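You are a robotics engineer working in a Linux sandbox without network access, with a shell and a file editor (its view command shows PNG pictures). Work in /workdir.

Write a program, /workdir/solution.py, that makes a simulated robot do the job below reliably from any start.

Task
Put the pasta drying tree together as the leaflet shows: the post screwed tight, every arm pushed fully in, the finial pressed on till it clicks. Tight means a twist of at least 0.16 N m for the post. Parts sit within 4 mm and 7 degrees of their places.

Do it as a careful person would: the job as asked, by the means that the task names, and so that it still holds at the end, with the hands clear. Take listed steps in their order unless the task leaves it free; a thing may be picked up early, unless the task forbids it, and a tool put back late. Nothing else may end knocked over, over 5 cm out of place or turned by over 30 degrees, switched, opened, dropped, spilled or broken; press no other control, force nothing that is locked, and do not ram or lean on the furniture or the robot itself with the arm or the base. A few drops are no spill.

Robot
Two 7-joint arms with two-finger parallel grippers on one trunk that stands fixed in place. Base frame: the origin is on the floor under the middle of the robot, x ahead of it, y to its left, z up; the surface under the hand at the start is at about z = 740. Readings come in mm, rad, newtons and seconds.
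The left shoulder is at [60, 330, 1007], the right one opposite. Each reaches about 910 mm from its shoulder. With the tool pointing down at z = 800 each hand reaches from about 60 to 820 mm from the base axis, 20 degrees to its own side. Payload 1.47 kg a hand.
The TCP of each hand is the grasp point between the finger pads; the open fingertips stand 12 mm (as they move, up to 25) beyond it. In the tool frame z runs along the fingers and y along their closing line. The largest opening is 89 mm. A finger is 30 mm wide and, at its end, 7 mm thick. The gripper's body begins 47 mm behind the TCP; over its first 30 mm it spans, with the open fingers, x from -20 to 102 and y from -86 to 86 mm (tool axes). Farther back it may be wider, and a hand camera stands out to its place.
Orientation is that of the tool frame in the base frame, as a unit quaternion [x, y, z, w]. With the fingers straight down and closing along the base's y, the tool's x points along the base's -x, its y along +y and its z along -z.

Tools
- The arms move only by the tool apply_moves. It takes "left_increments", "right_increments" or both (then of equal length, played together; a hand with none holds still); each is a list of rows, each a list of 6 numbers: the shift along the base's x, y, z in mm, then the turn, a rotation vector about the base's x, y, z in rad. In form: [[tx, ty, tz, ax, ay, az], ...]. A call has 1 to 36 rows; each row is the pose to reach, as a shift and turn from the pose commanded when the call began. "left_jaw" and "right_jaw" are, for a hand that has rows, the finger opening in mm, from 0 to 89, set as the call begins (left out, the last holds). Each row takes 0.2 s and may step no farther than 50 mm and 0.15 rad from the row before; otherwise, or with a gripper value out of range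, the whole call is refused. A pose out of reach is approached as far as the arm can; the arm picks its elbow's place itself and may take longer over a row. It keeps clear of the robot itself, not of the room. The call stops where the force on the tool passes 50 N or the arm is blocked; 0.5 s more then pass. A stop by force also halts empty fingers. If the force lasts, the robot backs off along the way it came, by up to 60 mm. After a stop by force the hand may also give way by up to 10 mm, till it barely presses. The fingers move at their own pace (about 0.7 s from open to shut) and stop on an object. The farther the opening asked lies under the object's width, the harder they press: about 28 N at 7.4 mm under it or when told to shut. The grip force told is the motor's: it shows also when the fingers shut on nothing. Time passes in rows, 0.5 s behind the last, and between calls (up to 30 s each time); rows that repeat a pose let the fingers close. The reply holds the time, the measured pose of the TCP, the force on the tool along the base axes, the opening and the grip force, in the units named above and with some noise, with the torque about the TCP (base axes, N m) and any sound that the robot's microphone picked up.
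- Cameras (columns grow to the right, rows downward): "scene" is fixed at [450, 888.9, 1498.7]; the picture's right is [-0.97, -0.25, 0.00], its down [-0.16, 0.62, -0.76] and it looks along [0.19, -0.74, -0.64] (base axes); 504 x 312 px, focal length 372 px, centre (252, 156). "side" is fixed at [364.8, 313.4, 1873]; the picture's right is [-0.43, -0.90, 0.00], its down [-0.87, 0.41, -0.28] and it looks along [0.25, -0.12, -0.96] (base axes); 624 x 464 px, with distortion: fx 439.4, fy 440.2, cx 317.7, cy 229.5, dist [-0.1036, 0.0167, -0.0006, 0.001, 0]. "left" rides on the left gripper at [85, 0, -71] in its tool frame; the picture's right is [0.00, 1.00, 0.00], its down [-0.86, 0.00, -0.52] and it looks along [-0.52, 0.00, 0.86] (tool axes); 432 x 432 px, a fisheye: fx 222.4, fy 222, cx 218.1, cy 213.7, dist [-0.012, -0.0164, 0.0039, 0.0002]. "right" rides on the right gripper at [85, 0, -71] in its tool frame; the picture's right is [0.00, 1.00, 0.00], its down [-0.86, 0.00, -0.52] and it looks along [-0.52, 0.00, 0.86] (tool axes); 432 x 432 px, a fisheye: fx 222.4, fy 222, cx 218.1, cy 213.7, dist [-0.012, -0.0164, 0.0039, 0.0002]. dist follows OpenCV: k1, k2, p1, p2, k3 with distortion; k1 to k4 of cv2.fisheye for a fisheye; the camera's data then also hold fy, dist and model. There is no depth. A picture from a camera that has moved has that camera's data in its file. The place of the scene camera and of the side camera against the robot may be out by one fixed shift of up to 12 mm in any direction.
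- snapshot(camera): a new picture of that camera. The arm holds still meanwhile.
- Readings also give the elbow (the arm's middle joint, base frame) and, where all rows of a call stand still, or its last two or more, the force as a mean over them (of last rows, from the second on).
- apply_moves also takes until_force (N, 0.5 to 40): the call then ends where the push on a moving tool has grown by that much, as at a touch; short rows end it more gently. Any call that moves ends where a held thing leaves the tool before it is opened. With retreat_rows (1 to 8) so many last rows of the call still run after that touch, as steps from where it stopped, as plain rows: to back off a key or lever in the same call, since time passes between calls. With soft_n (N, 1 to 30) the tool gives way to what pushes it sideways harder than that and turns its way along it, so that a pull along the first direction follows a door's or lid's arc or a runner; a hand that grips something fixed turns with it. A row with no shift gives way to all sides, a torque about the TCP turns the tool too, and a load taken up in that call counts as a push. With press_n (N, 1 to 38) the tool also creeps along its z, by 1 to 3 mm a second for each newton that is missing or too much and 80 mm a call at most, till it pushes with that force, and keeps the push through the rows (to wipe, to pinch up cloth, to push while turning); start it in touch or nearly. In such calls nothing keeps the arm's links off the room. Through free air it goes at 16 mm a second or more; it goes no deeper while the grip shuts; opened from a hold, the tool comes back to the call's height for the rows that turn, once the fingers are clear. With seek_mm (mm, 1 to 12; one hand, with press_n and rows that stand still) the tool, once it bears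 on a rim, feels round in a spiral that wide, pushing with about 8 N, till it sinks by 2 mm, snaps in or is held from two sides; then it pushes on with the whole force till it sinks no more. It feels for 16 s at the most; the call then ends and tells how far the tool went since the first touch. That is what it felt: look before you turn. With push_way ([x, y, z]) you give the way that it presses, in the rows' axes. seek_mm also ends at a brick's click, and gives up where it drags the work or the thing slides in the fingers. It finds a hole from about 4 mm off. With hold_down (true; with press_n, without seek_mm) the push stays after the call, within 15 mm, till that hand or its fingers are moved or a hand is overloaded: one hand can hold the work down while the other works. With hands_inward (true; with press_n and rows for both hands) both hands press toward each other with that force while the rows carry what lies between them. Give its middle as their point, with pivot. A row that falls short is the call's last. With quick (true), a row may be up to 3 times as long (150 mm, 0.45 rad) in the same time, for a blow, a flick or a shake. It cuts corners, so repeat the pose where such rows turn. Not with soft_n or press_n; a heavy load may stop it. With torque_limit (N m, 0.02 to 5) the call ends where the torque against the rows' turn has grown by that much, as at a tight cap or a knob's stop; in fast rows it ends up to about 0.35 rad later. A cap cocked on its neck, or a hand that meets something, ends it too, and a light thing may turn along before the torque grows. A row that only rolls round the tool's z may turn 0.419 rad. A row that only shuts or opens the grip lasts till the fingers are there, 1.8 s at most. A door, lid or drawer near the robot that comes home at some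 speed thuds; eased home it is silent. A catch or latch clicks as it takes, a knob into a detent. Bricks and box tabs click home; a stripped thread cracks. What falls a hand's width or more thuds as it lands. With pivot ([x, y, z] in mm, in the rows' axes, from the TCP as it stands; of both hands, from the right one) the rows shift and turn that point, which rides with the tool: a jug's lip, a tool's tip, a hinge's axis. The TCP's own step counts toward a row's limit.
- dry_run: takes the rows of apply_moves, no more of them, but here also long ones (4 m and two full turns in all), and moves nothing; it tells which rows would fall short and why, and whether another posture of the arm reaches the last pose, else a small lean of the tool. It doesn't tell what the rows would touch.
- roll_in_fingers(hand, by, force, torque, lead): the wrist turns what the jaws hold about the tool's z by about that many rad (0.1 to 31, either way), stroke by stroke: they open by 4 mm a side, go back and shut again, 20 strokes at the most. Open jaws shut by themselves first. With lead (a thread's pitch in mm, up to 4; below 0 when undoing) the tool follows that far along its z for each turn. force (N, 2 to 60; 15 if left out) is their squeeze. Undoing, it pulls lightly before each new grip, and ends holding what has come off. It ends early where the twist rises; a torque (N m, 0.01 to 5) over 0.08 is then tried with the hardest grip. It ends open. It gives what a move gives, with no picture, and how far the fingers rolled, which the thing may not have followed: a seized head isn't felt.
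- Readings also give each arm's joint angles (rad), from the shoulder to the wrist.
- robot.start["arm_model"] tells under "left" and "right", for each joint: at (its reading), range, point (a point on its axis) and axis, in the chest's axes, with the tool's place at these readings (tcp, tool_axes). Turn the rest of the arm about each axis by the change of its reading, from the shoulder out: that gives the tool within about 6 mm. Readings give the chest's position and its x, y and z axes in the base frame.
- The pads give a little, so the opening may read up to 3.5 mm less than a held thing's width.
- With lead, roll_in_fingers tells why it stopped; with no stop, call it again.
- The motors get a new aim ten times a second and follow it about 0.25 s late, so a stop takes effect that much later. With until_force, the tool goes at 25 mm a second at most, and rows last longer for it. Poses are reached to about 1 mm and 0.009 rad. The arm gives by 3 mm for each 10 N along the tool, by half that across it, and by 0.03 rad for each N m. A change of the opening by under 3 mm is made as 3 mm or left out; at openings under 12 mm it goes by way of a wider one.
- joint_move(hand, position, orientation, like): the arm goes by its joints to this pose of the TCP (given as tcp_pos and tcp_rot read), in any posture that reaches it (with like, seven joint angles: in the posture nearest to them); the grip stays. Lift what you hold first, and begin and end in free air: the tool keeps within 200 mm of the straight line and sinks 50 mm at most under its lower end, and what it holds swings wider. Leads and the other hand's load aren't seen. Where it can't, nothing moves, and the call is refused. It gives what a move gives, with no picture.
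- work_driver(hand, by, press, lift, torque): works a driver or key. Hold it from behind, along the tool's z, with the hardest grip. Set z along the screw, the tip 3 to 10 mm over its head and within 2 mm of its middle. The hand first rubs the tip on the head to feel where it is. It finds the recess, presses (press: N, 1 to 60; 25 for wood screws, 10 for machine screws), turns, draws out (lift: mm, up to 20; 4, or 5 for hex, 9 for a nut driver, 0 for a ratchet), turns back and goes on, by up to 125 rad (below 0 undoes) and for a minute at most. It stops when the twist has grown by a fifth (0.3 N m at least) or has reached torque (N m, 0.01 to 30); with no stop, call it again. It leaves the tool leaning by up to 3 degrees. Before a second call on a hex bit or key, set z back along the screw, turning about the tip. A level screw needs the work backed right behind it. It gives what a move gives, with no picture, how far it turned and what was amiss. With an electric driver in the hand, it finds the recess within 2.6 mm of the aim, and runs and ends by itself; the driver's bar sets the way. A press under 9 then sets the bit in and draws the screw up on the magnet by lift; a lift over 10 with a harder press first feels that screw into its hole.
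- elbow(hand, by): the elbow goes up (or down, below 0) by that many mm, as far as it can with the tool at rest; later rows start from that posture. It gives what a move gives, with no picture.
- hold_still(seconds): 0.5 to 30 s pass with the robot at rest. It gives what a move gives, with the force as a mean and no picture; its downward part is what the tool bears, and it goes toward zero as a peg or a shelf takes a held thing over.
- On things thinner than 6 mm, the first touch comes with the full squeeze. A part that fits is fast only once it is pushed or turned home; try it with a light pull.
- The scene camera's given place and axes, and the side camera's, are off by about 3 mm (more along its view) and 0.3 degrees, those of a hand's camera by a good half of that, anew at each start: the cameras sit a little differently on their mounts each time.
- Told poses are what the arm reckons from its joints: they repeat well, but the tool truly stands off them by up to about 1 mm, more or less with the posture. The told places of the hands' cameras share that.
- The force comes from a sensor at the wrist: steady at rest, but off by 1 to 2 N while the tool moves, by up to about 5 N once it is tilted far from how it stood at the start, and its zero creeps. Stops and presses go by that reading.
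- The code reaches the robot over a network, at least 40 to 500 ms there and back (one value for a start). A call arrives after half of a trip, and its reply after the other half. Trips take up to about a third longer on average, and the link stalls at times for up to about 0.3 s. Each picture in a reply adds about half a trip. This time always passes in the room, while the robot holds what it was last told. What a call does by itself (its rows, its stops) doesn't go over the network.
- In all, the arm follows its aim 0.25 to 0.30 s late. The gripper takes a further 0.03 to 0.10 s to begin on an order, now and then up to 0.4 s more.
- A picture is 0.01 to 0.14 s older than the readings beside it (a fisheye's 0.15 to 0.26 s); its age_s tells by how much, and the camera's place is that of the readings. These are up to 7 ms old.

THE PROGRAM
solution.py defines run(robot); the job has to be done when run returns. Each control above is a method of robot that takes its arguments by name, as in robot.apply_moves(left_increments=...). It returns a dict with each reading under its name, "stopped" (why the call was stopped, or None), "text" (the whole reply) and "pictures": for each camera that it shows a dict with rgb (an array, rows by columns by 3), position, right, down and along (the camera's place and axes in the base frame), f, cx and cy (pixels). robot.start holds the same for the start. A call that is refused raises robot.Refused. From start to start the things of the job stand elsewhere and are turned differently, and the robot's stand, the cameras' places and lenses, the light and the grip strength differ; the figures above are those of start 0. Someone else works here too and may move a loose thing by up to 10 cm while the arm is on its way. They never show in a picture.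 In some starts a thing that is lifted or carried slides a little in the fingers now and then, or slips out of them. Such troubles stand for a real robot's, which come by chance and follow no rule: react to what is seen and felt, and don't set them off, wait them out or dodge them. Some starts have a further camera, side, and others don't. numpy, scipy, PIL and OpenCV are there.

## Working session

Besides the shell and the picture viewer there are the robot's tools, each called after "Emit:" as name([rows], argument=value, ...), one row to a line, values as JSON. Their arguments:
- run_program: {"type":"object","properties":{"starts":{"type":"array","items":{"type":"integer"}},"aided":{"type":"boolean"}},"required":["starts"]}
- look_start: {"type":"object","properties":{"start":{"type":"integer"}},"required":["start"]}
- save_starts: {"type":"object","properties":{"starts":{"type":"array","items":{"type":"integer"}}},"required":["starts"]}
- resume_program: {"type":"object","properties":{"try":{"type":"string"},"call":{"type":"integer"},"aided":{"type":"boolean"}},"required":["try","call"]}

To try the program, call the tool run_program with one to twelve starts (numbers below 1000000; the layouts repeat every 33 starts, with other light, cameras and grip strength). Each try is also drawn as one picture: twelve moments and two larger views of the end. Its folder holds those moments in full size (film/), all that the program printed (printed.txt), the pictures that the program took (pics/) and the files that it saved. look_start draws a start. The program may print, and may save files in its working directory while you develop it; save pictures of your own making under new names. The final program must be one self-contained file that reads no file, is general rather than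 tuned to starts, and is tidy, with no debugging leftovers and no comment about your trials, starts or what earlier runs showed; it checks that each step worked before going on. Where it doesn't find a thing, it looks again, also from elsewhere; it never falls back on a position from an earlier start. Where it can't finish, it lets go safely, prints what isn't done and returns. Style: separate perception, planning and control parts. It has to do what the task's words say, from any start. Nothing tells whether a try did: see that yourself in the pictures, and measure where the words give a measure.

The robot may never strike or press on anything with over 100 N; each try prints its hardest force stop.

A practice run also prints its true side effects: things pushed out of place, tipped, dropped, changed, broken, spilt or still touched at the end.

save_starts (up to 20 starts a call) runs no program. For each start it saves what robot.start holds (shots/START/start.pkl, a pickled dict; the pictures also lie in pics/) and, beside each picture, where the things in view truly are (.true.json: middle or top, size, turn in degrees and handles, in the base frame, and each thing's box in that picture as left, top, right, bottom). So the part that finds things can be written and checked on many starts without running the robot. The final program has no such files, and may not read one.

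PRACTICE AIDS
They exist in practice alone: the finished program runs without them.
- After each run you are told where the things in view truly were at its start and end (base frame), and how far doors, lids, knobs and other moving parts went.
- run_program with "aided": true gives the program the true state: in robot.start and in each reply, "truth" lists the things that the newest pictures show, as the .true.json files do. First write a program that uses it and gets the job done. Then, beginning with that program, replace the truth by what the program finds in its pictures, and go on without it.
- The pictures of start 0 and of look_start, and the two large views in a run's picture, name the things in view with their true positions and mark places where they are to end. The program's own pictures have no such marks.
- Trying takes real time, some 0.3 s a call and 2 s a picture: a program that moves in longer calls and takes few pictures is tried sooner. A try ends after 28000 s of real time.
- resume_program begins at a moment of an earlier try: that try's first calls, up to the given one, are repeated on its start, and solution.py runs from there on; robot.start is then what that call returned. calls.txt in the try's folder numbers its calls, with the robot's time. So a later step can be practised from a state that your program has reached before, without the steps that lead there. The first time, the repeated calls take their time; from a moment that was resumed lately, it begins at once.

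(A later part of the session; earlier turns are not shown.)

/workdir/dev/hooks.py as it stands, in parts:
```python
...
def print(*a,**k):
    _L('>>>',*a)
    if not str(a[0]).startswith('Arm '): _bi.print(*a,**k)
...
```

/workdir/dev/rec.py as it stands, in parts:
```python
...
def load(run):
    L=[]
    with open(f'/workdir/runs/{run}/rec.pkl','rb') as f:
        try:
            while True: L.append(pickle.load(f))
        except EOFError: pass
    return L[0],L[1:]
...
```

```bash
cd /workdir && sed -n 1,545p src/c_planning.py
```

```text
# =============================================================================
# Planning
# =============================================================================

ALL_ROUND = np.radians(np.arange(0, 360, 15.0))
STAGE, HOVER, GOAL = 0, 2, 5        # places on a way down
SKEWS = (-0.3, 0.3, -0.55, 0.55)    # of the jaws against a lying part that is out of reach otherwise
ARM_GRIP = 106.0                    # how far from its tip an arm is held for fitting


class Arm:
    """One arm's kinematics, for many postures at once."""

    def __init__(self, start, side):
        model = start["arm_model"][side]
        chest, origin = np.array(start["chest axes"], float).T, np.array(start["chest position"], float)
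        self.zero = np.array(model["at"], float)
        self.low, self.high = np.array(model["range"], float).T + [[0.15], [-0.15]]
        self.low[3] = 0.62                                  # short of a straight elbow
        self.points = np.array(model["point"]) @ chest.T + origin
        self.axes = unit(np.array(model["axis"]) @ chest.T)
        self.tcp = chest @ model["tcp"] + origin
        self.tool = Rotation.from_matrix(chest @ np.array(model["tool_axes"]).T).as_matrix()
        self.shoulder = self.points[1]
        self.roll_sign = np.sign(self.axes[6] @ self.tool[:, 2])

    def forward(self, joints):
        """Tool rotations and positions, and the joints' points and axes."""
        change = joints - self.zero
        rotation, shift = np.tile(np.eye(3), (len(joints), 1, 1)), np.zeros((len(joints), 3))
        points, axes = [], []
        for point, axis, angle in zip(self.points, self.axes, change.T[:, :, None, None]):
            points.append(rotation @ point + shift)
            axes.append(rotation @ axis)
            skew = np.cross(np.eye(3), axis)
            rotation = rotation @ (np.eye(3) + np.sin(angle) * skew + (1 - np.cos(angle)) * (skew @ skew))
            shift = points[-1] - rotation @ point
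        return rotation @ self.tool, rotation @ self.tcp + shift, np.stack(points, 1), np.stack(axes, 1)

    def solve(self, joints, rotations, positions, steps):
        """Follow tool poses with the least joint motion, as the robot does; also tells which got there."""
        for _ in range(steps):
            rotation, position, points, axes = self.forward(joints)
            error = np.hstack([(positions - position) / 300, turn_vector(rotations @ rotation.swapaxes(1, 2))])
            reached = length(error) < 0.005
            if reached.all():
                break
            slopes = np.concatenate([np.cross(axes, position[:, None] - points) / 300, axes], 2)
            change = (slopes @ np.linalg.solve(slopes.swapaxes(1, 2) @ slopes + 2e-3 * np.eye(6),
                                               error[..., None]))[..., 0]
            joints = joints + change / np.maximum(1, np.abs(change).max(1, keepdims=True) / 0.45)
        return joints, reached

    def strain(self, joints):
        """How awkward postures are; infinite beyond the joints' ranges."""
        room = np.minimum(joints - self.low, self.high - joints)
        cost = 1.5 * (ramp(room, 0.4, 0) ** 2).sum(1) + np.abs(joints) @ (0.05, 0, 0.25, 0, 0.15, 0, 0)
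        return np.where(room.min(1) > 0, cost, np.inf)

    def postures(self, rotations, positions):
        """For each tool pose, a few elbow-up postures that take it, and whether they do."""
        bearing = heading_of(positions - 200 * rotations[..., 2] - self.shoulder) * self.axes[0, 2]
        seeds = np.array([(-0.6 * swing, 0.3, swing, 1.5, 0, 1.2, 0) for swing in (0, -0.7, 0.7)])
        joints = (seeds + np.multiply.outer(bearing, np.eye(7)[0])[:, None]).reshape(-1, 7)
        rotations, positions = np.repeat(rotations, 3, 0), np.repeat(positions, 3, 0)
        local = self.forward(joints)[0].swapaxes(1, 2) @ rotations
        joints[:, 6] += self.roll_sign * np.arctan2(local[:, 1, 0] - local[:, 0, 1], local[:, 0, 0] + local[:, 1, 1])
        joints, reached = self.solve(joints, rotations, positions, 16)
        joints[:, ::2] = wrap(joints[:, ::2])
        return joints.reshape(-1, 3, 7), reached.reshape(-1, 3)

    def balls(self, joints, tool_balls):
        """Balls in the base frame that cover the links, the hand and what it holds."""
        rotation, position, points, axes = self.forward(joints)
        shoulder, upper, elbow, wrist, flange = (points[:, index] for index in (1, 2, 3, 4, 6))
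        forearm = axes[:, 4] * np.sign(((wrist - elbow) * axes[:, 4]).sum(1, keepdims=True))
        centres = [shoulder + part * (upper - shoulder) for part in (0, 0.3, 0.55, 0.8)] + [elbow]
        centres += [wrist - back * forearm for back in (280, 210, 140, 70, 0)]
        centres += [flange - back * rotation[..., 2] for back in (97, 48)]
        radii = np.tile([105.0, 90, 62, 70, 115, 70, 55, 60, 85, 85, 60, 45], (len(joints), 1))
        return np.concatenate([np.dstack([np.stack(centres, 1), radii]),
                               place_balls(tool_balls, rotation, position)], 1)


class Space:
    """What an arm must keep clear of. It may come close to the parts in near, and touch those in without."""

    def __init__(self, world, other_arm, near=(), without=()):
        self.other_arm = other_arm
        self.close = [Solid((TABLE - 500) * UP, np.eye(3), (3000, 3000, 500), 1)] + world.rests()
        self.wary = world.furniture()
        for part in world.parts("loose", "fitted"):
            if part in without:
                continue
            if part in near or (part.shape is DOWEL and part.state == "loose"):
                self.close += part.solids(1 if part in near else 2.5)
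            else:
                self.wary += part.solids(5)

    def gaps(self, balls):
        """The least gap of each set of balls to anything, and to the things to be wary of."""
        flat = balls.reshape(-1, 4)
        to_arm = (cdist(flat[:, :3], self.other_arm[:, :3]) - self.other_arm[:, 3]).min(1) - flat[:, 3] - 12
        wary = np.minimum(self.least_gap(self.wary, flat), to_arm).reshape(balls.shape[:-1]).min(-1)
        return np.minimum(wary, self.least_gap(self.close, flat).reshape(balls.shape[:-1]).min(-1)), wary

    @staticmethod
    def least_gap(solids, balls, far=60.0):
        least = np.full(len(balls), far)
        for solid in solids:
            near = length(balls[:, :3] - solid.centre) - balls[:, 3] < length(solid.half) + solid.room + far
            least[near] = np.minimum(least[near], solid.gap(balls[near]))
        return least


@dataclass(frozen=True, eq=False)
class Path:
    """Tool positions to go through at one rotation, and the postures at the first and the last of them."""
    cost: float
    index: int
    rotation: np.ndarray
    positions: np.ndarray
    first: np.ndarray
    last: np.ndarray


def choose_path(hand, space, tool_balls, rotations, tracks, costs):
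    """The best of many tracks, each with its rotation and cost, that is in reach and clear; or None."""
    arm = hand.arm
    wrists = tracks - 247 * rotations[:, None, :, 2]
    index = np.flatnonzero((length(wrists - arm.shoulder).max(1) < 715) & np.isfinite(costs))
    if len(index):
        gaps, berths = space.gaps(place_balls(tool_balls, rotations[index, None], tracks[index]))
        clear = gaps.min(1) > 0
        index, costs = index[clear], (costs[index] + ramp(berths.min(1), 30, 0))[clear]
    if not len(index):
        return None
    first, reached = arm.postures(rotations[index], tracks[index, 0])
    index, costs = (np.repeat(values, 3)[reached.ravel()] for values in (index, costs))
    first = joints = first[reached]
    strain = np.zeros(len(first))
    for step in range(tracks.shape[1]):
        if len(index):
            joints, reached = arm.solve(joints, rotations[index], tracks[index, step], 10)
            gaps, berths = space.gaps(arm.balls(joints, tool_balls[:0]))
            strain = np.maximum(strain, arm.strain(joints) + ramp(berths, 40, 0))
            keep = reached & (gaps > 0) & np.isfinite(strain)
            index, costs, first, joints, strain = (a[keep] for a in (index, costs, first, joints, strain))
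    if not len(index):
        return None
    costs = costs + strain + 0.06 * np.abs(first - hand.joints).sum(1)
    best = costs.argmin()
    return Path(costs[best], index[best], rotations[index[best]], tracks[index[best]], first[best], joints[best])


def plan_travel(world, hand, start, goal, space, tool_balls, rng):
    """Postures that lead from one posture to another in straight, clear joint moves, or None.

    The hand stays over all loose things or over the lower of its two ends, and a load keeps over the table.
    """
    arm, ends = hand.arm, np.array([start, goal])
    end_balls = arm.balls(ends, tool_balls)
    end_gaps = space.gaps(end_balls)[0]
    floor = min(world.loose_top(), (end_balls[..., 2] - end_balls[..., 3]).min()) - 20

    def clear(a, b):
        joints = np.linspace(a, b, int(np.abs(b - a) @ (40, 40, 30, 30, 20, 20, 8)) + 3)
        balls = arm.balls(joints, tool_balls)
        needed = np.minimum(25, (end_gaps - 3 + 50 * cdist(joints, ends)).min(1))
        return (space.gaps(balls)[0] > needed).all() and (balls[..., 2] - balls[..., 3]).min() > floor

    if clear(start, goal):
        return split_travel(arm, [start, goal])
    blends = start + np.multiply.outer(np.linspace(0, 1, 5), goal - start)
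    rotations, positions = arm.forward(blends)[:2]
    inward = unit((arm.shoulder - positions) * (1, 1, 0))
    nodes = [ends, [hand.lookout], blends[rng.integers(5, size=30)] + rng.normal(0, 0.35, (30, 7))]
    for up, back in ((70, 0), (60, 70), (160, 0), (160, 60), (160, 170), (280, 0), (280, 150)):
        joints, reached = arm.solve(blends, rotations, positions + up * UP + back * inward, 12)
        nodes.append(joints[reached])
    nodes = np.vstack(nodes)
    usable = (space.gaps(arm.balls(nodes, tool_balls))[0] > 20) & np.isfinite(arm.strain(nodes))
    nodes = np.vstack([ends, nodes[2:][usable[2:]]])
    costs = cdist(nodes, nodes, "chebyshev") + 0.3 * cdist(nodes, nodes) + 0.5
    if hand.part:
        costs[:, 2:] += 3 * ramp(world.inside_table(arm.forward(nodes[2:])[1]), 50, -10)
    queue, reached = [(0.0, 0.0, [0])], set()
    while queue:
        _, cost, route = heapq.heappop(queue)
        if route[-1] in reached or (len(route) > 1 and not clear(*nodes[route[-2:]])):
            continue
        if route[-1] == 1:
            return split_travel(arm, nodes[route])
        reached.add(route[-1])
        for node in set(range(len(nodes))) - reached:
            so_far = cost + costs[route[-1], node]
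            heapq.heappush(queue, (so_far + costs[node, 1] * (node != 1), so_far, route + [node]))
    return None


def split_travel(arm, postures):
    """The same joint path in pieces that each keep near a straight line, as a joint move must."""
    pieces = []
    for a, b in zip(postures[:-1], postures[1:]):
        track = arm.forward(np.linspace(a, b, 15))[1]
        stray = length(track - np.linspace(track[0], track[-1], 15)).max()
        if stray > 130 or track[:, 2].min() < track[[0, -1], 2].min() - 30:
            pieces += split_travel(arm, [a, (a + b) / 2, b])
        else:
            pieces.append(b)
    return pieces


@dataclass(frozen=True)
class Hold:
    """A way to take a part between the pads."""
    along: float        # where on its axis
    width: float        # how thick it is there
    opening: float      # of the jaws on the way in
    tilt: float         # of the hand, in degrees
    drop: float         # how far the pads' lowest corner is under that place
    sense: int = 0      # of a lying part: whether the camera is toward its top (1) or its foot (-1)
    skew: float = 0.0   # of the jaws against a lying part, which turns as they shut
    cost: float = 0.0

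    def pad_point(self):
        """The point of the tool that goes onto the part's axis."""
        sine, cosine = abs(np.sin(np.radians(self.tilt))), np.cos(np.radians(self.tilt))
        inward = min(FINGER_WIDTH / 2, self.drop / (2 * sine + 1e-9))
        return np.array([np.sign(self.tilt) * (inward - FINGER_WIDTH / 2), 0,
                         fingertip(self.width) - (self.drop - inward * sine) / cosine])

    def in_hand(self):
        """The part's pose in the tool frame, once it is held."""
        rotation = pointing(0.0, np.radians(self.tilt))
        axis = rotation.T @ (self.sense * X if self.sense else UP)
        return Pose(self.pad_point() - self.along * axis, axis)

    def centred(self, pose):
        """A part's pose in the tool frame after the jaws have shut on it."""
        axis = unit(pose.axis * (1, 0, 1))
        return Pose(pose.point(self.along) * (1, 0, 1) - self.along * axis, axis)

    def tool_poses(self, pose):
        """The rotations and positions of the tool that give this hold, and what each costs."""
        if self.sense:
            rolls = np.radians([0, -8, 8, -16, 16, -24, 24])
            plain = pointing(heading_of(self.sense * pose.axis), np.radians(self.tilt))
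            rotations = turn(self.skew * UP) @ turn(np.outer(rolls, pose.axis)) @ plain
            costs = 3 * np.abs(rolls)
        else:
            rotations = pointing(ALL_ROUND, np.radians(self.tilt))
            costs = np.zeros(len(rotations))
        return rotations, pose.point(self.along) - rotations @ self.pad_point(), costs + self.cost


def holds_for(part, purpose):
    """Ways to take a part as it stands or lies, cheapest first: to "fit" it or only to "shift" it."""
    shape, holds = part.shape, []
    if shape is BASE:
        holds = [Hold(36, 8, 30, tilt, 7.5, cost=abs(tilt) / 30) for tilt in (0, 12, 24, -15)]
    elif shape is DOWEL and purpose == "fit":
        holds = [Hold(along, 12, 28, tilt, drop, sense, cost=abs(tilt - 45) / 20 + (11 - drop) / 4)
                 for tilt in (45, 35, 55) for drop in (11, 8, 4.5)
                 for along, sense in ((DOWEL.length - ARM_GRIP, 1), (ARM_GRIP, -1))]
    elif shape is DOWEL:
        holds = [Hold(80 + off, 12, 28, tilt, drop, sense, cost=abs(tilt) / 15 + abs(off) / 30 + (9 - drop) / 5)
                 for tilt in (0, 10, -10, 25, 45, 60) for off in (0, -25, 25, -68, 68) for drop in (9, 4)
                 for sense in (1, -1)]
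        holds += [Hold(80 + off, 12, 64, tilt, 4, sense, skew, cost=4 + tilt / 60 + abs(off) / 30 + 2 * abs(skew))
                  for tilt in (40, 60) for off in (0, -45, 45) for sense in (1, -1) for skew in SKEWS + (-0.9, 0.9)]
    elif part.pose.upright:
        along, width = {POST: (102, 42), HEAD: (144, 42), FINIAL: (24, 32)}[shape]
        drop = 14 if shape is HEAD else 11
        holds = [Hold(along, width, width + 24, tilt, drop, cost=abs(tilt - 5) / 45)
                 for tilt in (0, 15, -15, 30, 45, -35, 58)]
    else:
        along, width = {POST: (55, 36), HEAD: (95, 42), FINIAL: (24, 32)}[shape]
        drops = (11,) if shape is FINIAL else (15, 10)
        if purpose == "fit":
            holds = [Hold(along, width, width + 26, tilt, drop, -int(np.sign(tilt)),
                          cost=abs(tilt - 45) / 60 + (drops[0] - drop) / 8)
                     for tilt in (45, 32, 58, -22) for drop in drops]
        else:
            places = [(along, width, 0)] + [(end, 42, 3) for end in {POST: (10, 100), HEAD: (45, 125)}.get(shape, ())]
            holds = [Hold(along, width, 86 if skew else width + 26, tilt, drop, sense, skew,
                          cost=cost + tilt / 60 + (drops[0] - drop) / 8 + 2 * abs(skew))
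                     for along, width, cost in places for tilt in (0, 25, 45, 60) for drop in drops
                     for sense in (1, -1) for skew in (0,) + SKEWS]
    return sorted(holds, key=lambda hold: hold.cost)


def way_back(rotations):
    """The direction in which a hand leaves a grasp: in the plane of its pads, between up and backward."""
    closing = rotations[..., 1]
    return unit(unit(UP - closing * closing[..., 2:]) - rotations[..., 2])


def tool_pose(in_hand, pose, closing):
    """The tool's rotation and position that give a held part this pose, its jaws along closing."""
    rotation = frame(pose.axis, closing) @ frame(in_hand.axis, Y).T
    return rotation, pose.foot - rotation @ in_hand.foot


def pushed_arm():
    """The pose, in the tool frame, of an arm whose outer end the shut fingers push with their edge."""
    outward = pointing(0.0, np.pi / 4).T @ -X
    return Pose(np.array([FINGER_WIDTH / 2, 0, fingertip(0)]) - DOWEL.length * outward, outward)


PUSHING = pushed_arm()


def tip_first(shape, in_hand):
    """An arm is the same at both ends; call the end that stands out before the fingers its foot."""
    return in_hand.reversed(shape.length) if shape is DOWEL and in_hand.axis[0] > 0 else in_hand


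def way_down(positions, backs, stage, hover):
    """Tracks down to tool positions along these directions, from a stage by way of a hover height."""
    stage = max(stage, hover)
    rises = np.array([stage, (stage + hover) / 2, hover, 0.6 * hover, 0.25 * hover, 0])
    return positions[:, None] + rises[:, None] * (backs / backs[..., 2:])[..., None, :]


def holder_height(world):
    """The height of the TCP of a hand that holds the head by its top and can turn over the fitted arms."""
    tops = [arm.pose.foot[2] + DOWEL.radius + 2 + fingertip(2 * HEAD.radius) for arm in world.fitted_arms()]
    return max([HEAD_TOP + 4] + tops)


def plan_site(world, shoulders):
    """Where the base should stand so that both hands reach over it, and the parts in its way there."""
    start = world.base.pose.foot[:2]
    sites = np.vstack([start, grid((380, 680), (-220, 221), 10.0).reshape(-1, 2)])
    reach = cdist(sites, shoulders[:, :2]).max(1)
    overhang = np.maximum(BASE.radius + 5 - world.inside_table(sites), 0)
    shift = length(sites - start)
    costs = ((np.maximum(reach - 585, 0) / 22) ** 2 + overhang / 6 + 2 * ramp(sites[:, 0], 470, 400)
             + 1.2 * (shift > 0) + shift / 400 + 100 * (reach > 636) + 100 * (overhang > 45))
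    track = start + np.linspace(0, 1, 16)[:, None, None] * (sites - start)
    discs = np.concatenate([track, np.broadcast_to((TABLE + 15, BASE.radius), track.shape)], -1)

    def gaps(solids):
        return np.min([solid.gap(discs) for solid in solids], 0)

    def hits(solids):
        gap = gaps(solids)
        return gap.min(0) < np.minimum(10, gap[0] - 1)

    arms = [solid for arm in world.arms if arm.state == "loose" for solid in arm.solids(0)]
    costs += 100 * hits(world.furniture() + world.rests() + arms)
    if arms:
        costs += 2 * ramp(gaps(arms)[-1], 70, 0)
    blocked = {part: hits(part.solids(0)) for part in world.parts("loose") if part.shape in (POST, HEAD, FINIAL)}
    if world.finial in blocked:
        blocked[world.finial] |= length(sites - world.finial.middle[:2]) < 150
    best = np.argmin(costs + 2.5 * sum(blocked.values()))
    return at_height(sites[best], TABLE), [part for part in blocked if blocked[part][best]], costs[best] < 100


def free_slots(world):
    """Poses of an arm on the rests that are not taken."""
    taken = [arm.middle for arm in world.parts("loose") if arm.shape is DOWEL]
    return [pose for slot in world.slots if all(length(slot.point(DOWEL.length / 2) - middle) > 20 for middle in taken)
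            for pose in (slot, slot.reversed(DOWEL.length))]


def free_places(world, part, shoulder, keep_clear, count=70):
    """Poses on the table in which a part is clear of everything and of some discs (x, y, radius), best first."""
    shape, (height, lying) = part.shape, RESTING[part.shape][1 if part.shape is DOWEL else 0]
    spots = grid((300, 800), (-440, 441), 20.0).reshape(-1, 2)
    swings = np.array([0, -0.7, 0.7, -1.3, 1.3, -1.8, 1.8] if lying else [0.0])
    spots, swings = np.repeat(spots, len(swings), 0), np.tile(swings, len(spots))
    axes = level(heading_of(shoulder[:2] - spots) + swings) if lying else np.tile(UP, (len(spots), 1))
    feet = np.column_stack([spots, np.full(len(spots), height)]) - shape.length / 2 * axes
    points = feet[:, None] + np.linspace(0.1, 0.9, 5)[:, None] * shape.length * axes[:, None]
    balls = np.dstack([points, np.full(points.shape[:2], shape.radius)])
    solids = world.furniture() + world.rests() + [
        solid for other in world.parts("loose", "fitted") if other is not part for solid in other.solids(0)]
    gaps = [solid.gap(balls) for solid in solids] + [world.inside_table(points) - shape.radius - 10]
    gaps += [length(points[..., :2] - disc[:2]) - disc[2] - shape.radius + 20 for disc in keep_clear]
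    gaps = np.min(gaps, (0, 2))
    costs = (length(spots - part.middle[:2]) / 500 + 1.5 * ramp(gaps, 70, 20) + 0.3 * np.abs(swings)
             + 3 * ramp(length(spots - shoulder[:2]), 560, 760))
    marks, chosen = np.column_stack([spots, 100 * swings]), []
    for index in np.argsort(costs):
        if gaps[index] > 20 and len(chosen) < count and all(length(marks[index] - marks[chosen]) > 45):
            chosen.append(index)
    return [Pose(feet[index], axes[index]) for index in chosen]


@dataclass(frozen=True, eq=False)
class Grasp:
    cost: float
    hand: object
    part: Part
    hold: Hold
    path: Path


@dataclass(frozen=True, eq=False)
class Station:
    """How the hands share the fitting of arms: one holds the head, the other comes from this heading."""
    cost: float
    holder: object
    holder_path: Path
    heading: float

    def holder_balls(self):
        holder = self.holder
        return holder.balls() if holder.busy else holder.arm.balls(self.holder_path.last[None], hand_balls(62))[0]


class Planner:
    """Chooses hands, holds and ways. A hand that need not stay where it is counts as parked."""

    def __init__(self, world):
        self.world = world
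        self.tries = Counter()
        self.rng = np.random.default_rng(0)

    def space(self, hand, near=(), without=()):
        other = hand.other
        return Space(self.world, other.balls(None if other.stays else other.lookout), near, without)

    def travel(self, hand, joints):
        space = Space(self.world, hand.other.balls())
        for _ in range(4):
            if route := plan_travel(self.world, hand, hand.joints, joints, space, hand.tool_balls(), self.rng):
                return route
        return None

    def way_to_view(self, hand, spot):
        """To where the hand's camera is at this spot and looks down."""
        rotations = pointing(ALL_ROUND, CAMERA_TILT)
        return choose_path(hand, self.space(hand), hand.tool_balls(), rotations,
                           (spot - rotations @ CAMERA_IN_TOOL)[:, None], np.zeros(len(rotations)))

    def way_to_take(self, hand, part, hold, drag=None, only=None):
        rotations, positions, costs = hold.tool_poses(part.pose)
        if only is not None:
            costs = np.where(np.arange(len(costs)) == only, costs, np.inf)
        stage = 80 if part.shape is HEAD else self.world.loose_top() - part.pose.point(hold.along)[2] + hold.drop
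        tracks = way_down(positions, way_back(rotations), stage, 58 if part.shape is HEAD else 50)
        if drag is not None:
            tracks = np.hstack([tracks, positions[:, None] + np.outer((0.33, 0.67, 1), drag), tracks[:, :1] + drag])
        space = self.space(hand, [part] + (self.world.tree() if part.astray else []))
        return choose_path(hand, space, hand_balls(hold.opening), rotations, tracks, costs)

    def way_to_set(self, hand, shape, in_hand, pose, depth=0.0):
        """Down with a held part to this pose, over a pin that long, and away from it with open jaws."""
        rotations, positions = tool_pose(in_hand, pose, level(ALL_ROUND) @ pose.rotation.T)
        usable = rotations[:, 2, 2] < -0.05
        top = pose.point(shape.length)[2] + (0 if pose.upright else shape.radius)
        backs = np.where(usable[:, None], way_back(rotations), UP)
        tracks = np.hstack([way_down(positions, UP, self.world.loose_top() - pose.foot[2], depth + 28),
                            way_down(positions, backs, 0, top - positions[0, 2] + 45)[:, HOVER + 1:1:-1]])
        return choose_path(hand, self.space(hand, self.world.tree()), hand_balls(2 * shape.radius + 18),
                           rotations, tracks, np.where(usable, 2 * np.abs(rotations[:, 2, 1]), np.inf))

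    def way_from_above(self, hand, height, headings=ALL_ROUND, tilt=0.0):
        """Straight down over the tree, the camera toward one of these headings, with the other hand out of the way."""
        world = self.world
        top = max([world.loose_top()] + [part.pose.point(part.shape.length)[2] + 10 for part in world.tree()])
        rotations = pointing(headings, tilt)
        spots = world.on_axis(height) - (fingertip(0) + FINIAL.radius) * (rotations[:, :, 2] + UP)
        space = Space(world, hand.other.balls(hand.other.lookout), world.tree())
        return choose_path(hand, space, hand_balls(62), rotations, way_down(spots, UP, top + 25 - height, 20),
                           np.zeros(len(headings)))

    def way_to_brace(self, hand):
        """Down with shut fingers to just over the base's rim, where that is over the table."""
        tilts = np.radians([45, 55, 65])
        rotations = np.concatenate([pointing(ALL_ROUND + np.pi, tilt) for tilt in tilts])
        spots = np.tile(self.world.on_axis(BASE_TOP + 4) + 80 * level(ALL_ROUND), (len(tilts), 1))
        positions = spots - rotations @ (-FINGER_WIDTH / 2, 0, fingertip(0))
        costs = np.where(self.world.inside_table(spots) > 10, 0.0, np.inf)
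        return choose_path(hand, self.space(hand, [self.world.base]), hand_balls(0), rotations,
                           way_down(positions, way_back(rotations), 70, 30), costs)

    def way_to_hole(self, hand, in_hand, hole, station):
        """In with an arm, or behind one, from outside the circle of the others; then up, and aside to look at it."""
        world = self.world
        outward, across = level(station.heading), level(station.heading + np.pi / 2)
        rotation, position = tool_pose(in_hand, world.arm_pose(hole, station.heading), across)
        run, leave = 60 if in_hand is PUSHING else 205, 35 * way_back(rotation)
        tracks = position + np.array([np.vstack([np.outer((1, 0.75, 0.5, 0.3, 0.15, 0), run * outward), leave,
                                                 leave + 15 * UP + 65 * outward + aside * across])
                                      for aside in (-80, 80)])
        space = Space(world, station.holder_balls(), world.tree(), world.fitted_arms())
        return choose_path(hand, space, hand_balls(30), np.array([rotation] * 2), tracks,
                           1.5 * ramp(world.inside_table(tracks[:, STAGE]), 30, -70))

    def station(self, hand, in_hand, holes):
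        """The best way for this hand to fit arms to these holes while the other holds the head, or None."""
        stations, toward = [], heading_of(hand.arm.shoulder - self.world.on_axis(0))
        for heading in toward + np.radians(np.arange(-75, 76, 15)):
            if held := self.way_from_above(hand.other, holder_height(self.world), np.array([heading + np.pi])):
                station = Station(held.cost, hand.other, held, heading)
                paths = [self.way_to_hole(hand, in_hand, hole, station) for hole in (holes[0], holes[-1])]
                if all(paths):
                    stations.append(replace(station, cost=held.cost + max(path.cost for path in paths)))
        return min(stations, key=lambda station: station.cost, default=None)

    def grasp(self, part, purpose, hands, onward=None, drag=None):
        """The cheapest grasp of a part from which onward(hand, in_hand) finds a way too, or None."""
        best = None
        for hold, hand in itertools.product(holds_for(part, purpose), hands):
            if best and best.cost < hold.cost + 1:
                break
            path = self.way_to_take(hand, part, hold, drag)
            further = path and (onward(hand, tip_first(part.shape, hold.in_hand())) if onward else path)
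            if further:
                across = ramp(part.middle[1] * np.sign(hand.arm.shoulder[1]), 50, -250)
                cost = path.cost + (further.cost if onward else 0) + 2 * across + 0.7 * self.tries[hand, part, hold]
                if (best is None or cost < best.cost) and self.leads_out(hand, part, hold, path):
                    best = Grasp(cost, hand, part, hold, path)
        return best

    def leads_out(self, hand, part, hold, path):
        """Whether the arm gets from the start of this path to its lookout with the part in the hand."""
        balls = hand_balls(hold.opening)
        if part.shape is not BASE:
            balls = np.vstack([balls, part_balls(part.shape, hold.in_hand())])
        space = self.space(hand, without=[part])
        return (space.gaps(hand.arm.balls(path.first[None], balls))[0] > 5
                and plan_travel(self.world, hand, path.first, hand.lookout, space, balls, self.rng))

    def way_to_rest(self, hand, part, in_hand, keep_clear, for_good=False):
        """The way with a held part to a free place, and that place; unless for good, it can be taken again there."""
        world, shape = self.world, part.shape
        poses = free_slots(world) if shape is DOWEL else []
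        if for_good or shape is not DOWEL:
            poses += free_places(world, part, hand.arm.shoulder, keep_clear)
        for pose in poses:
            path, trial = self.way_to_set(hand, shape, in_hand, pose), Part(shape, pose)
            if path and (for_good or any(self.way_to_take(taker, trial, hold)
                                         for hold in holds_for(trial, "fit") for taker in (hand, hand.other))):
                return path, pose
        return None, None
```

```bash
cd /workdir && cat dev/hooks.py && for s in 13 17 21; do echo ==== $s; cat runs/024_start$s/printed.txt | cut -c1-200 | head -40; done
```

```text
# dev hooks: log, record, replay.  /workdir/dev/resume.json = {"try":..., "call":...} replays that try's replies first
import pickle as _pk, json as _js, os as _os, time as _tm, traceback as _tb, functools as _ft
np.set_printoptions(precision=1, suppress=True, linewidth=220)
_T={}; _N=[0]; _clock=[0]
import builtins as _bi
_LOG=[None]
def _L(*a):
    if _LOG[0] is None: _LOG[0]=open(_T.get('logfile','log.txt'),'w')
    _bi.print(f'[{_N[0]} {_clock[0]:.0f}]',*a,flush=True,file=_LOG[0])
def print(*a,**k):
    _L('>>>',*a)
    if not str(a[0]).startswith('Arm '): _bi.print(*a,**k)
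class _Rec:
    def __init__(s,robot,replay=None,upto=None):
        s.r=robot; s.old=[]; s.f=open('rec.pkl','wb') if robot else None
        s.Refused=robot.Refused if robot else type('Refused',(Exception,),{})
        if replay:
            with open(f'/workdir/runs/{replay}/rec.pkl','rb') as f:
                try:
                    while True: s.old.append(_pk.load(f))
                except EOFError: pass
            s.start=s.old.pop(0)
            if upto is not None: s.old=[o for o in s.old if o[3]<=upto]
        else: s.start=robot.start
        if s.f: _pk.dump(s.start,s.f)
        s.note(s.start)
    def note(s,r):
        _clock[0]=r.get('clock',_clock[0])
        if r.get('truth'): _T['all']=r['truth']
    def __getattr__(s,name):
        def call(**k):
            if s.old:
                n0,k0,r,_N[0]=s.old.pop(0)
                if n0!=name: raise SystemExit(f'replay diverged at {_N[0]}: {n0} vs {name}')
            elif s.r is None: raise SystemExit('replay ended')
            else:
                try: r=getattr(s.r,name)(**k); _N[0]+=1
                except s.Refused as e: r=str(e)
            if s.f: _pk.dump((name,k,r,_N[0]),s.f); s.f.flush()
            if isinstance(r,str): _L('REFUSED',name,r,{a:np.array(b) for a,b in k.items() if 'incr' not in a}); raise s.Refused(r)
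            s.note(r)
            h=k.get('hand') or k.get('camera') or ('left' if 'left_increments' in k else 'right')
            if name=='snapshot': _L('  snap',h); _T['pic']=r['pictures'][h]
            else: _L(' ',h[0].upper(),'J' if name=='joint_move' else len(k[h+'_increments']),np.array(r[h+'_tcp_pos']),'F',np.array(r[h+'_contact_force']),'Tz',r[h+'_ft_torque'][2],'w',r[h+'_gripper_width'],*[f'{a[:6]}={b}' for a,b in k.items() if a in('until_force','press_n','seek_mm','torque_limit')],'STOP '+r['stopped'][:70] if r['stopped'] else '','HEARD '+str(r['heard']) if r.get('heard') else '',
                *(['Jerr',np.abs(np.array(r[h+'_joint angles'])-k['like']).max().round(2)] if name=='joint_move' else []))
            return r
        return call
_NAME={'base':'round tree base','post':'post','head':'drilled head','finial':'ball finial','arm':'dowel arm'}
def _err(shape,pose):
    c=pose.point(19 if shape is BASE else shape.length/2); C=[np.array(t['centre']) for t in _T.get('all',[]) if t['name']==_NAME[shape.name]]
    return '' if not C else 'ERR '+str(min((c-x for x in C),key=length))
def _wrap(owner,name,after):
    f=owner[name] if isinstance(owner,dict) else getattr(owner,name)
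    def g(*a,**k):
        r=f(*a,**k); after(r,*a,**k); return r
    owner.__setitem__(name,g) if isinstance(owner,dict) else setattr(owner,name,staticmethod(g) if isinstance(owner.__dict__[name],staticmethod) else g)
_quiet=[0]
def _fp(r,views,shape,pose,ways,pivot=None,span=None):
    if _T.get('show'): _T['show'](_N[0],views,shape,pose,r)
    if not _quiet[0]: _L('    fit',shape.name,'share %.2f'%r[1],'moved',r[0].foot-pose.foot,'turn %.1f'%np.degrees(length(r[0].axis-pose.axis)),'at',r[0].foot,_err(shape,r[0]))
_wrap(globals(),'fit_part',_fp)
_find=find_parts
def find_parts(views,shape,spots,height,lying,count=1):
    _quiet[0]+=1; r=_find(views,shape,spots,height,lying,count); _quiet[0]-=1
    _L('    find',shape.name,round(height),*[f'| {s:.2f} {p.point(shape.length/2)[:2]} {_err(shape,p)}' for s,p in r]); return r
_wrap(globals(),'fit_hole',lambda r,v,p,k,h:_L('    hole',k,'turn %.1f rise %.1f share %.2f'%(np.degrees(r[0]-h),r[1],r[2])))
_wrap(globals(),'find_hole_pattern',lambda r,*a:_L('    pattern %.0f margin %.2f'%(np.degrees(r[0]),r[1]),[t['yaw']+180 for t in _T.get('all',[]) if 'head' in t['name']]))
_wrap(globals(),'find_mount_error',lambda r,*a:_L('    mount',r[0],'%.2f'%r[1]))
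_wrap(globals(),'find_table_edges',lambda r,*a:_L('    edges',np.array(r)))
_wrap(globals(),'find_leaflet',lambda r,*a:_L('    leaflet',r))
_wrap(globals(),'find_arm_pattern',lambda r,v,w:_L('    armpattern %.0f was %.0f'%(np.degrees(r[0]),np.degrees(w.hole_heading)%360),r[1]))
_wrap(globals(),'plan_site',lambda r,w,s:_L('site',w.base.pose.foot,'->',r[0],[p.shape.name for p in r[1]],r[2]))
_wrap(Eyes,'protrusion',lambda r,s,v,a:_L('    protrusion',a.hole,r and round(r,1)))
_wrap(Eyes,'triangulate',lambda r,s,v,p:_L('    triangulated',p.shape.name,p.middle,p.pose.axis*100,_err(p.shape,p.pose)))
_wrap(Job,'touch_top',lambda r,*a:_L('    proud',r))
_wrap(Job,'push_in',lambda r,h,*a:_L('    short %.1f'%r,h.part.shape.name))
def _before(owner,name,say):
    f=getattr(owner,name)
    def g(*a,**k): _L(*say(*a,**k)); return f(*a,**k)
    setattr(owner,name,g)
_before(Job,'close_on',lambda s,g,drag=None:('GRASP',g.hand.side,g.part.shape.name,g.part.middle,'tilt',g.hold.tilt,'drop',g.hold.drop,'sense',g.hold.sense,'cost %.1f'%g.cost))
for _n in('take_stock','stand_post','screw_post','fit_head','fit_arm','push_arm','fit_finial','press_finial','look_over','inspect','finish','tighten','shift'): _before(Job,_n,lambda s,*a,_n=_n,**k:('==',_n))
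if _os.path.exists('/workdir/dev/stress.json') and not _T.get('replay'):
    _SP=_js.load(open('/workdir/dev/stress.json')); _SC=Counter(); _SK={}
    _take=Job.take
    def _take2(s,g):
        n=g.part.shape.name; _SC[n]+=1; _SK.clear()
        if _SC[n] in _SP.get(n,{}).get('carries',[]):
            _SK['left']=int(np.random.default_rng(int(abs(g.part.middle[0])*10)).integers(*_SP[n]['calls']))
        return _take(s,g)
    Job.take=_take2
    _hcall=Hand.call
    def _hcall2(s,control,**k):
        r=_hcall(s,control,**k)
        if s.part and control!='snapshot' and 'left' in _SK:
            _SK['left']-=1
            if _SK['left']<=0:
                _SK.clear(); _L('!!! test drop',s.part.shape.name); _bi.print('(test drop)')
                for jaw in (min(s.width+22,89),0): _hcall(s,'apply_moves',**{s.side+'_increments':[[0.]*6]*2,s.side+'_jaw':float(jaw)})
        return r
    Hand.call=_hcall2
_run=run
def run(robot):
    cfg=_js.load(open('/workdir/dev/resume.json')) if 'arm_model' not in robot.start else {}
    _run(_Rec(robot,cfg.get('try'),cfg.get('call')))
==== 13
The post is tight, at 0.24 N m.
(test drop)
Setback: the head slipped out of the fingers.
Setback: the head is not where it was.
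Setback: the head is not where it was.
Setback: the head is not where it was.
Setback: the head is not where it was.
Setback: the head is not where it was.
Setback: the right arm refused: it found no way there; nothing moved.
Setback: the head is not where it was.
Setback: the head is not where it was.
Setback: the head is not where it was.
Not done: the head is not on the post; only 0 of 8 arms are in; the arms have not been looked over; the finial is not on the head; the finial has not clicked.
==== 17
Setback: the post does not get tight.
The post is tight, at 0.23 N m.
(test drop)
Setback: the head slipped out of the fingers.
Setback: the head cannot be found.
Setback: the head cannot be found.
Setback: the head cannot be found.
Setback: the head cannot be found.
Setback: the head cannot be found.
Setback: the head cannot be found.
Setback: the head cannot be found.
Setback: the head is not where it was.
Setback: the head cannot be found.
Not done: the head is not on the post; only 0 of 8 arms are in; the arms have not been looked over; the finial is not on the head; the finial has not clicked.
==== 21
(test drop)
Setback: the head slipped out of the fingers.
The post is tight, at 0.24 N m.
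(test drop)
Setback: the arm slipped out of the fingers.
Setback: the arm does not go into its hole.
Setback: the arm does not go into its hole.
(test drop)
Setback: the finial slipped out of the fingers.
Setback: the finial is not where it was.
Setback: the finial cannot be found.
Setback: the finial cannot be found.
Setback: the finial cannot be found.
Setback: the finial cannot be found.
Setback: the finial cannot be found.
Setback: the finial cannot be found.
Setback: the finial cannot be found.
Setback: the finial cannot be found.
Not done: the finial is not on the head; the finial has not clicked.
```

```bash
cd /workdir && awk '/== tighten/{c++} c>=1' runs/024_start17/log.txt | head -75 | cut -c1-170
```

```text
[60 140] == tighten
[61 144]   L 12 [466.4 -75.  880.4] F [-0.3  0.  -0.6] Tz 0.0 w 60.5  
[62 146]   R 1 [ 354.  -290.2 1145.3] F [-0.3 -0.1 -0.4] Tz 0.02 w 0.0  
[63 148]   R J [ 425.6 -292.5 1020.6] F [-0.2  0.   0.5] Tz 0.0 w 0.0   Jerr 0.01
[64 151]   R J [ 537.5 -196.1  864.1] F [0.5 0.2 2. ] Tz 0.05 w 0.0   Jerr 0.01
[65 153]   R 4 [ 523.5 -174.2  823.8] F [0.5 0.  1.7] Tz 0.06 w 0.0  
[66 157]   R 18 [ 515.2 -159.6  790. ] F [ 0.5 -0.5  2.4] Tz 0.04 w 0.0 until_=3 STOP stopped in row 16 (right hand): the force on the tool changed by as mu 
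[67 159]   R 5 [ 515.4 -159.7  789.7] F [-3.4 -2.7 14.5] Tz 0.11 w 0.0 press_=15  
[68 161]   L 1 [466.3 -75.1 880.9] F [-0.4  1.5 -0.1] Tz -0.02 w 41.2  
[69 162]   L 21 [465.8 -75.3 880.8] F [-0.7 -0.5 -0.9] Tz -0.06 w 41.2 torque=0.27 STOP stopped in row 2 (left hand): the torque grew by the amount asked; the 
[70 163]   L 1 [466.4 -74.5 881.2] F [ 0.1 -0.2 -0.5] Tz -0.01 w 60.5  
[71 165]   L 1 [466.  -74.5 881.3] F [0.  0.7 1.5] Tz -0.02 w 41.2  
[72 167]   L 21 [465.5 -74.6 880.7] F [ 0.7 -0.2 -0.7] Tz -0.12 w 41.6 torque=0.27 STOP stopped in row 2 (left hand): the torque grew by the amount asked; the 
[73 168]   L 1 [465.2 -74.6 880.9] F [ 0.1  0.  -0.7] Tz -0.01 w 59.5  
[74 170]   L 1 [465.7 -74.2 880.9] F [ 1.  -0.5 -0.8] Tz -0.02 w 41.2  
[75 171]   L 21 [465.6 -74.4 880.7] F [ 1.3 -0.8 -0.3] Tz -0.15 w 41.6 torque=0.27 STOP stopped in row 2 (left hand): the torque grew by the amount asked; the 
[76 172]   L 1 [465.4 -74.4 880.9] F [ 0.2 -0.3 -0.1] Tz -0.01 w 59.5  
[77 174]   L 1 [466.  -74.  880.8] F [ 1.3 -0.4 -0.1] Tz -0.02 w 41.6  
[78 176]   L 21 [466.  -74.  880.6] F [ 1.5 -0.8 -0.7] Tz -0.12 w 41.6 torque=0.27 STOP stopped in row 2 (left hand): the torque grew by the amount asked; the 
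[79 177]   L 1 [465.8 -74.  880.8] F [ 0.2 -0.5 -0.3] Tz -0.01 w 59.5  
[80 179]   L 1 [465.8 -74.2 880.9] F [ 0.8 -1.2 -0.3] Tz -0.01 w 41.6  
[81 180]   L 21 [466.  -73.9 880.8] F [ 1.2  0.1 -0.5] Tz -0.13 w 41.6 torque=0.27 STOP stopped in row 2 (left hand): the torque grew by the amount asked; the 
[82 182]   L 1 [465.8 -73.9 881.1] F [ 0.1 -0.1 -0.5] Tz -0.01 w 59.5  
[83 184]   L 1 [465.8 -74.1 881.1] F [ 1.4 -0.4 -0.5] Tz -0.02 w 41.6  
[84 185]   L 21 [465.9 -74.  881.1] F [ 1.6  0.1 -0.8] Tz -0.12 w 41.6 torque=0.27 STOP stopped in row 2 (left hand): the torque grew by the amount asked; the 
[85 186]   L 1 [465.6 -74.  881.3] F [ 0.1  0.  -0.6] Tz -0.01 w 59.5  
[86 188]   L 1 [465.7 -74.1 881.7] F [ 1.2 -0.3 -0.6] Tz -0.02 w 41.6  
[87 189]   L 21 [465.7 -74.  881.7] F [ 1.3  0.1 -0.4] Tz -0.11 w 41.6 torque=0.27 STOP stopped in row 2 (left hand): the torque grew by the amount asked; the 
[88 190]   L 1 [465.5 -74.  881.9] F [ 0.1  0.1 -0.4] Tz -0.01 w 59.5  
[89 192]   L 2 [465.3 -74.  882. ] F [-0.1 -0.3 -0.6] Tz -0.01 w 59.5  
[90 194]   L 1 [465.1 -74.4 882.3] F [0.2 0.3 1.7] Tz -0.01 w 41.6  
[91 195]   L 21 [465.1 -74.2 882.3] F [ 1.4 -0.5  0.4] Tz -0.13 w 41.6 torque=0.27 STOP stopped in row 2 (left hand): the torque grew by the amount asked; the 
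[92 196]   L 1 [464.9 -74.2 882.4] F [ 0.2 -0.4 -0.1] Tz -0.01 w 59.5  
[93 198]   L 1 [465.  -74.4 882.7] F [ 0.7 -0.1  2. ] Tz -0.02 w 41.6  
[94 200]   L 21 [465.  -74.3 882.7] F [ 1.4 -0.6 -0.2] Tz -0.12 w 41.6 torque=0.27 STOP stopped in row 2 (left hand): the torque grew by the amount asked; the 
[95 201]   L 1 [465.4 -74.7 882.6] F [ 0.1 -0.4 -0.7] Tz -0.02 w 59.5  
[95 201] >>> Setback: the post does not get tight.
[95 201] == take_stock
[96 203]   L 5 [465.4 -74.3 950. ] F [ 0.1 -0.1 -0.5] Tz -0.01 w 59.5  
[97 205]   R 5 [ 537.1 -196.7  859.1] F [0.3 0.2 1.4] Tz 0.03 w 0.0  
[98 206]   R 2 [ 536.3 -196.5  863.4] F [0.4 0.2 1.6] Tz 0.05 w 0.0  
[99 209]   L J [ 353.3  291.  1145.2] F [ 0.7  0.1 -0.3] Tz -0.01 w 59.5   Jerr 0.01
[100 213]   R J [ 353.4 -290.5 1145.6] F [-0.3  0.  -0.6] Tz 0.02 w 0.0   Jerr 0.01
[101 213]   snap left
[102 213]   snap right
[102 213] == screw_post
[103 217]   R J [466.1 -74.4 949.8] F [ 0.1 -0.1  0.3] Tz 0.02 w 0.0   Jerr 0.05
[104 219]   R 1 [466.1 -74.8 950. ] F [ 0.  -0.2  0. ] Tz 0.02 w 62.0  
[105 219]   snap right
[105 219]     fit base share 1.00 moved [-1.4  0.3  0. ] turn 0.0 at [465.2 -74.7 740. ] ERR [-0.8 -0.7  0. ]
[106 221]   R 2 [464.7 -74.7 950.2] F [-0.2 -0.3 -0.3] Tz 0.02 w 62.0  
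[107 225]   R 14 [465.  -74.4 885.8] F [-0.4 -0.1  0. ] Tz 0.02 w 62.0 until_=5  
[108 227]   R 9 [464.9 -74.5 886.2] F [-0.2  0.  -0.3] Tz 0.02 w 62.0  
[109 229]   R 1 [465.  -74.2 886.4] F [-1.6  1.9  0.3] Tz 0.0 w 41.6  
[110 230]   R 1 [465.  -74.1 886.4] F [-2.6  1.6  2. ] Tz -0.01 w 41.6  
[111 235]   R 15 [465.3 -74.1 885. ] F [-0.2 -0.1 -0.2] Tz 0.02 w 41.6  
[112 237]   R 1 [465.3 -74.1 884.7] F [-0.2 -0.2 -0.1] Tz 0.02 w 59.5  
[113 241]   R 15 [465.  -74.4 884.7] F [-0.2 -0.2  0.1] Tz 0.01 w 59.5  
[114 243]   R 1 [464.7 -73.6 885.2] F [-1.6  1.9  0.2] Tz -0.02 w 42.0  
[115 244]   R 1 [464.6 -73.5 885.1] F [-2.5  1.9  1.8] Tz -0.03 w 42.0  
[116 249]   R 15 [465.6 -74.2 884.6] F [-0.4  0.  -0.5] Tz 0.01 w 42.0  
[117 252]   R 1 [465.4 -74.4 884.2] F [-0.1 -0.1  0. ] Tz 0.02 w 60.1  
[118 256]   R 15 [465.2 -74.7 884.1] F [-0.1 -0.2 -0.1] Tz 0.01 w 60.1  
[119 257]   R 1 [464.9 -72.5 885. ] F [-1.   3.   1.2] Tz -0.06 w 42.0  
[120 258]   R 1 [464.9 -72.4 884.9] F [-1.6  3.   2.5] Tz -0.05 w 42.0  
[121 263]   R 15 [465.4 -75.2 882.6] F [-0.3  0.  -0.2] Tz 0.0 w 42.0  
[122 265]   R 1 [464.9 -74.6 882.9] F [-0.1 -0.1 -0.1] Tz 0.01 w 59.5  
[123 269]   R 15 [464.9 -74.6 883.2] F [-0.4 -0.2 -0.2] Tz 0.02 w 59.5  
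[124 271]   R 1 [464.3 -72.1 884.4] F [-2.7  2.9  2.4] Tz 0.01 w 42.0  
[125 272]   R 1 [464.3 -72.1 884.4] F [-2.6  3.1  2.7] Tz 0.01 w 42.0  
[126 277]   R 15 [465.6 -74.6 882.4] F [-0.3 -0.3 -0.1] Tz 0.01 w 41.6  
[127 279]   R 1 [464.9 -75.3 881.7] F [-0.1 -0.2 -0.1] Tz 0.01 w 60.5  
[128 283]   R 15 [465.1 -75.4 882.2] F [-0.3 -0.2 -0.2] Tz 0.01 w 60.5  
[129 285]   R 1 [464.5 -72.3 883.6] F [-1.6  2.6  2.5] Tz -0.04 w 41.2  
[130 286]   R 1 [464.4 -71.9 883.3] F [-2.2  2.7  4. ] Tz -0.02 w 41.2  
```

```bash
cd /workdir && grep -n "torque=" runs/02[034]_start*/log.txt | sed 's/runs\///; s/\/log.txt//' | awk '{print}' | cut -c1-175 | grep -v 024_start17 | head -70
```

```text
020_start0:137:[97 195]   L 21 [542.9   2.6 880.3] F [ 2.2 -0.2  0.4] Tz -0.26 w 41.6 torque=0.27 STOP stopped in row 2 (left hand): the torque grew by the amount asked; the 
020_start15:225:[136 267]   L 21 [540.6  -0.2 880.3] F [ 1.1  0.6 -0.1] Tz -0.24 w 41.6 torque=0.27 STOP stopped in row 2 (left hand): the torque grew by the amount asked; the
020_start16:134:[94 184]   L 21 [471.  101.6 881.5] F [ 2.2  0.4 -0.4] Tz -0.29 w 41.7 torque=0.27 STOP stopped in row 2 (left hand): the torque grew by the amount asked; the 
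020_start19:112:[82 168]   R 21 [537.7 -38.8 880.6] F [0.4 1.8 0. ] Tz -0.22 w 41.2 torque=0.27 STOP stopped in row 3 (right hand): the torque grew by the amount asked; th 
020_start3:227:[143 297]   R 21 [502.8  65.6 881. ] F [ 0.9  0.9 -0.6] Tz -0.25 w 41.6 torque=0.27 STOP stopped in row 2 (right hand): the torque grew by the amount asked; th 
020_start7:113:[81 157]   L 21 [542.4  -2.1 880.8] F [ 2.7 -0.1  0. ] Tz -0.26 w 41.5 torque=0.27 STOP stopped in row 2 (left hand): the torque grew by the amount asked; the 
023_start1:122:[90 178]   R 21 [540.4  -0.7 880.2] F [0.9 0.  0.1] Tz -0.27 w 41.6 torque=0.27 STOP stopped in row 2 (right hand): the torque grew by the amount asked; th 
023_start10:109:[78 150]   L 21 [493.   69.9 881.4] F [1.4 0.8 0.1] Tz -0.29 w 41.3 torque=0.27 STOP stopped in row 2 (left hand): the torque grew by the amount asked; the 
023_start11:134:[97 188]   R 21 [583.9  -3.8 880.1] F [ 1.2 -0.1  0.2] Tz -0.21 w 41.2 torque=0.27 STOP stopped in row 2 (right hand): the torque grew by the amount asked; th 
023_start11:137:[100 192]   R 21 [584.   -3.8 879.5] F [ 0.4 -0.1  0.1] Tz -0.2 w 41.2 torque=0.27 STOP stopped in row 3 (right hand): the torque grew by the amount asked; th 
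023_start11:141:[104 197]   R 21 [582.8  -3.5 879.2] F [-0.4  0.2  0. ] Tz -0.22 w 41.2 torque=0.27 STOP stopped in row 3 (right hand): the torque grew by the amount asked; th
023_start12:96:[69 148]   R 21 [517.5  68.7 879.6] F [0.  0.7 0.3] Tz -0.27 w 41.3 torque=0.27 STOP stopped in row 2 (right hand): the torque grew by the amount asked; th 
023_start29:184:[119 234]   L 21 [532.4  19.3 880.4] F [ 1.2  1.  -0.2] Tz -0.24 w 41.7 torque=0.27 STOP stopped in row 2 (left hand): the torque grew by the amount asked; the
023_start4:95:[67 140]   L 21 [500.7  56.4 881.4] F [1.8 0.4 0. ] Tz -0.2 w 41.2 torque=0.27 STOP stopped in row 2 (left hand): the torque grew by the amount asked; the 
023_start4:98:[70 144]   L 21 [500.5  56.5 881.7] F [1.7 0.9 0.2] Tz -0.21 w 41.2 torque=0.27 STOP stopped in row 2 (left hand): the torque grew by the amount asked; the 
023_start6:139:[100 200]   R 21 [552.4  33.4 881. ] F [ 0.6  0.8 -0.9] Tz -0.21 w 41.4 torque=0.27 STOP stopped in row 2 (right hand): the torque grew by the amount asked; th 
023_start6:142:[103 204]   R 21 [552.7  33.2 881.2] F [1.6 0.8 0. ] Tz -0.23 w 41.4 torque=0.27 STOP stopped in row 2 (right hand): the torque grew by the amount asked; th 
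023_start8:488:[304 492]   L 21 [466.6 106.8 880.9] F [ 0.1  0.  -0.5] Tz -0.24 w 42.0 torque=0.27 STOP stopped in row 2 (left hand): the torque grew by the amount asked; the 
024_start13:145:[101 198]   R 21 [512.7 -38.5 880.7] F [ 0.3  1.5 -0.2] Tz -0.18 w 42.1 torque=0.27 STOP stopped in row 2 (right hand): the torque grew by the amount asked; th
024_start13:148:[104 202]   R 21 [512.4 -38.4 881.5] F [0.7 1.1 0.4] Tz -0.24 w 42.1 torque=0.27 STOP stopped in row 3 (right hand): the torque grew by the amount asked; th 
024_start14:186:[120 249]   R 21 [542.8  -2.  880.2] F [-0.1  0.4 -0.2] Tz -0.26 w 41.3 torque=0.27 STOP stopped in row 5 (right hand): the torque grew by the amount asked; th
024_start18:116:[79 162]   L 21 [468.9  90.9 881. ] F [ 2.7  1.8 -0.1] Tz -0.27 w 41.2 torque=0.27 STOP stopped in row 2 (left hand): the torque grew by the amount asked; the 
024_start20:101:[70 139]   L 21 [528.6  25.1 880.3] F [0.7 0.9 0.1] Tz -0.29 w 41.2 torque=0.27 STOP stopped in row 3 (left hand): the torque grew by the amount asked; the 
024_start21:153:[104 217]   L 21 [540.7  -8.2 880.3] F [0.8 0.9 0.1] Tz -0.25 w 41.6 torque=0.27 STOP stopped in row 2 (left hand): the torque grew by the amount asked; the 
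```

```bash
cd /workdir && cat dev/rec.py; ls runs/024_start17 runs/024_start17/film | head -40; cat > dev/t_tq.py <<'E'
import sys,glob,numpy as np
from rec import load
from scipy.spatial.transform import Rotation as R
for run in sys.argv[1:]:
    r=load(run); start,calls=r[0],r[1:]
    prev=None
    for c in calls:
        name,k,rep,n=c
        if name=='snapshot' or isinstance(rep,str): continue
        if 'torque_limit' in k:
            h='left' if 'left_increments' in k else 'right'; o='right' if h=='left' else 'left'
            d=(R.from_quat(rep[h+'_tcp_rot'])*R.from_quat(prev[h+'_tcp_rot']).inv()).as_rotvec()
            print(run,n,'turn',d.round(4),'T',prev[h+'_ft_torque'],'->',rep[h+'_ft_torque'],'ff',rep[h+'_finger_force'],'helperF',prev[o+'_contact_force'],rep[o+'_contact_force'],'dt %.2f'%(rep['clock']-prev['clock']))
            last=rep['text']
        prev=rep
    print(last[:700])
E
cd dev && python3 t_tq.py 024_start17 024_start20 023_start11 024_start13 2>&1 | cut -c1-260
```

```text
from common import *
def load(run):
    L=[]
    with open(f'/workdir/runs/{run}/rec.pkl','rb') as f:
        try:
            while True: L.append(pickle.load(f))
        except EOFError: pass
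    return L[0],L[1:]
def states(run):
    s,L=load(run); st=dict(s)
    for name,k,r,n in L:
        if isinstance(r,dict): st={**st,**r}; yield name,k,st,n
runs/024_start17:
calls.txt
film
film.png
log.txt
pics
printed.txt
rec.pkl
solution.py

runs/024_start17/film:
00_0s.png
01_38s.png
02_75s.png
03_111s.png
04_162s.png
05_225s.png
06_352s.png
07_451s.png
08_573s.png
09_631s.png
10_712s.png
11_755s.png
Traceback (most recent call last):
  File "/workdir/dev/t_tq.py", line 8, in <module>
    name,k,rep,n=c
    ^^^^^^^^^^^^
ValueError: too many values to unpack (expected 4)
```

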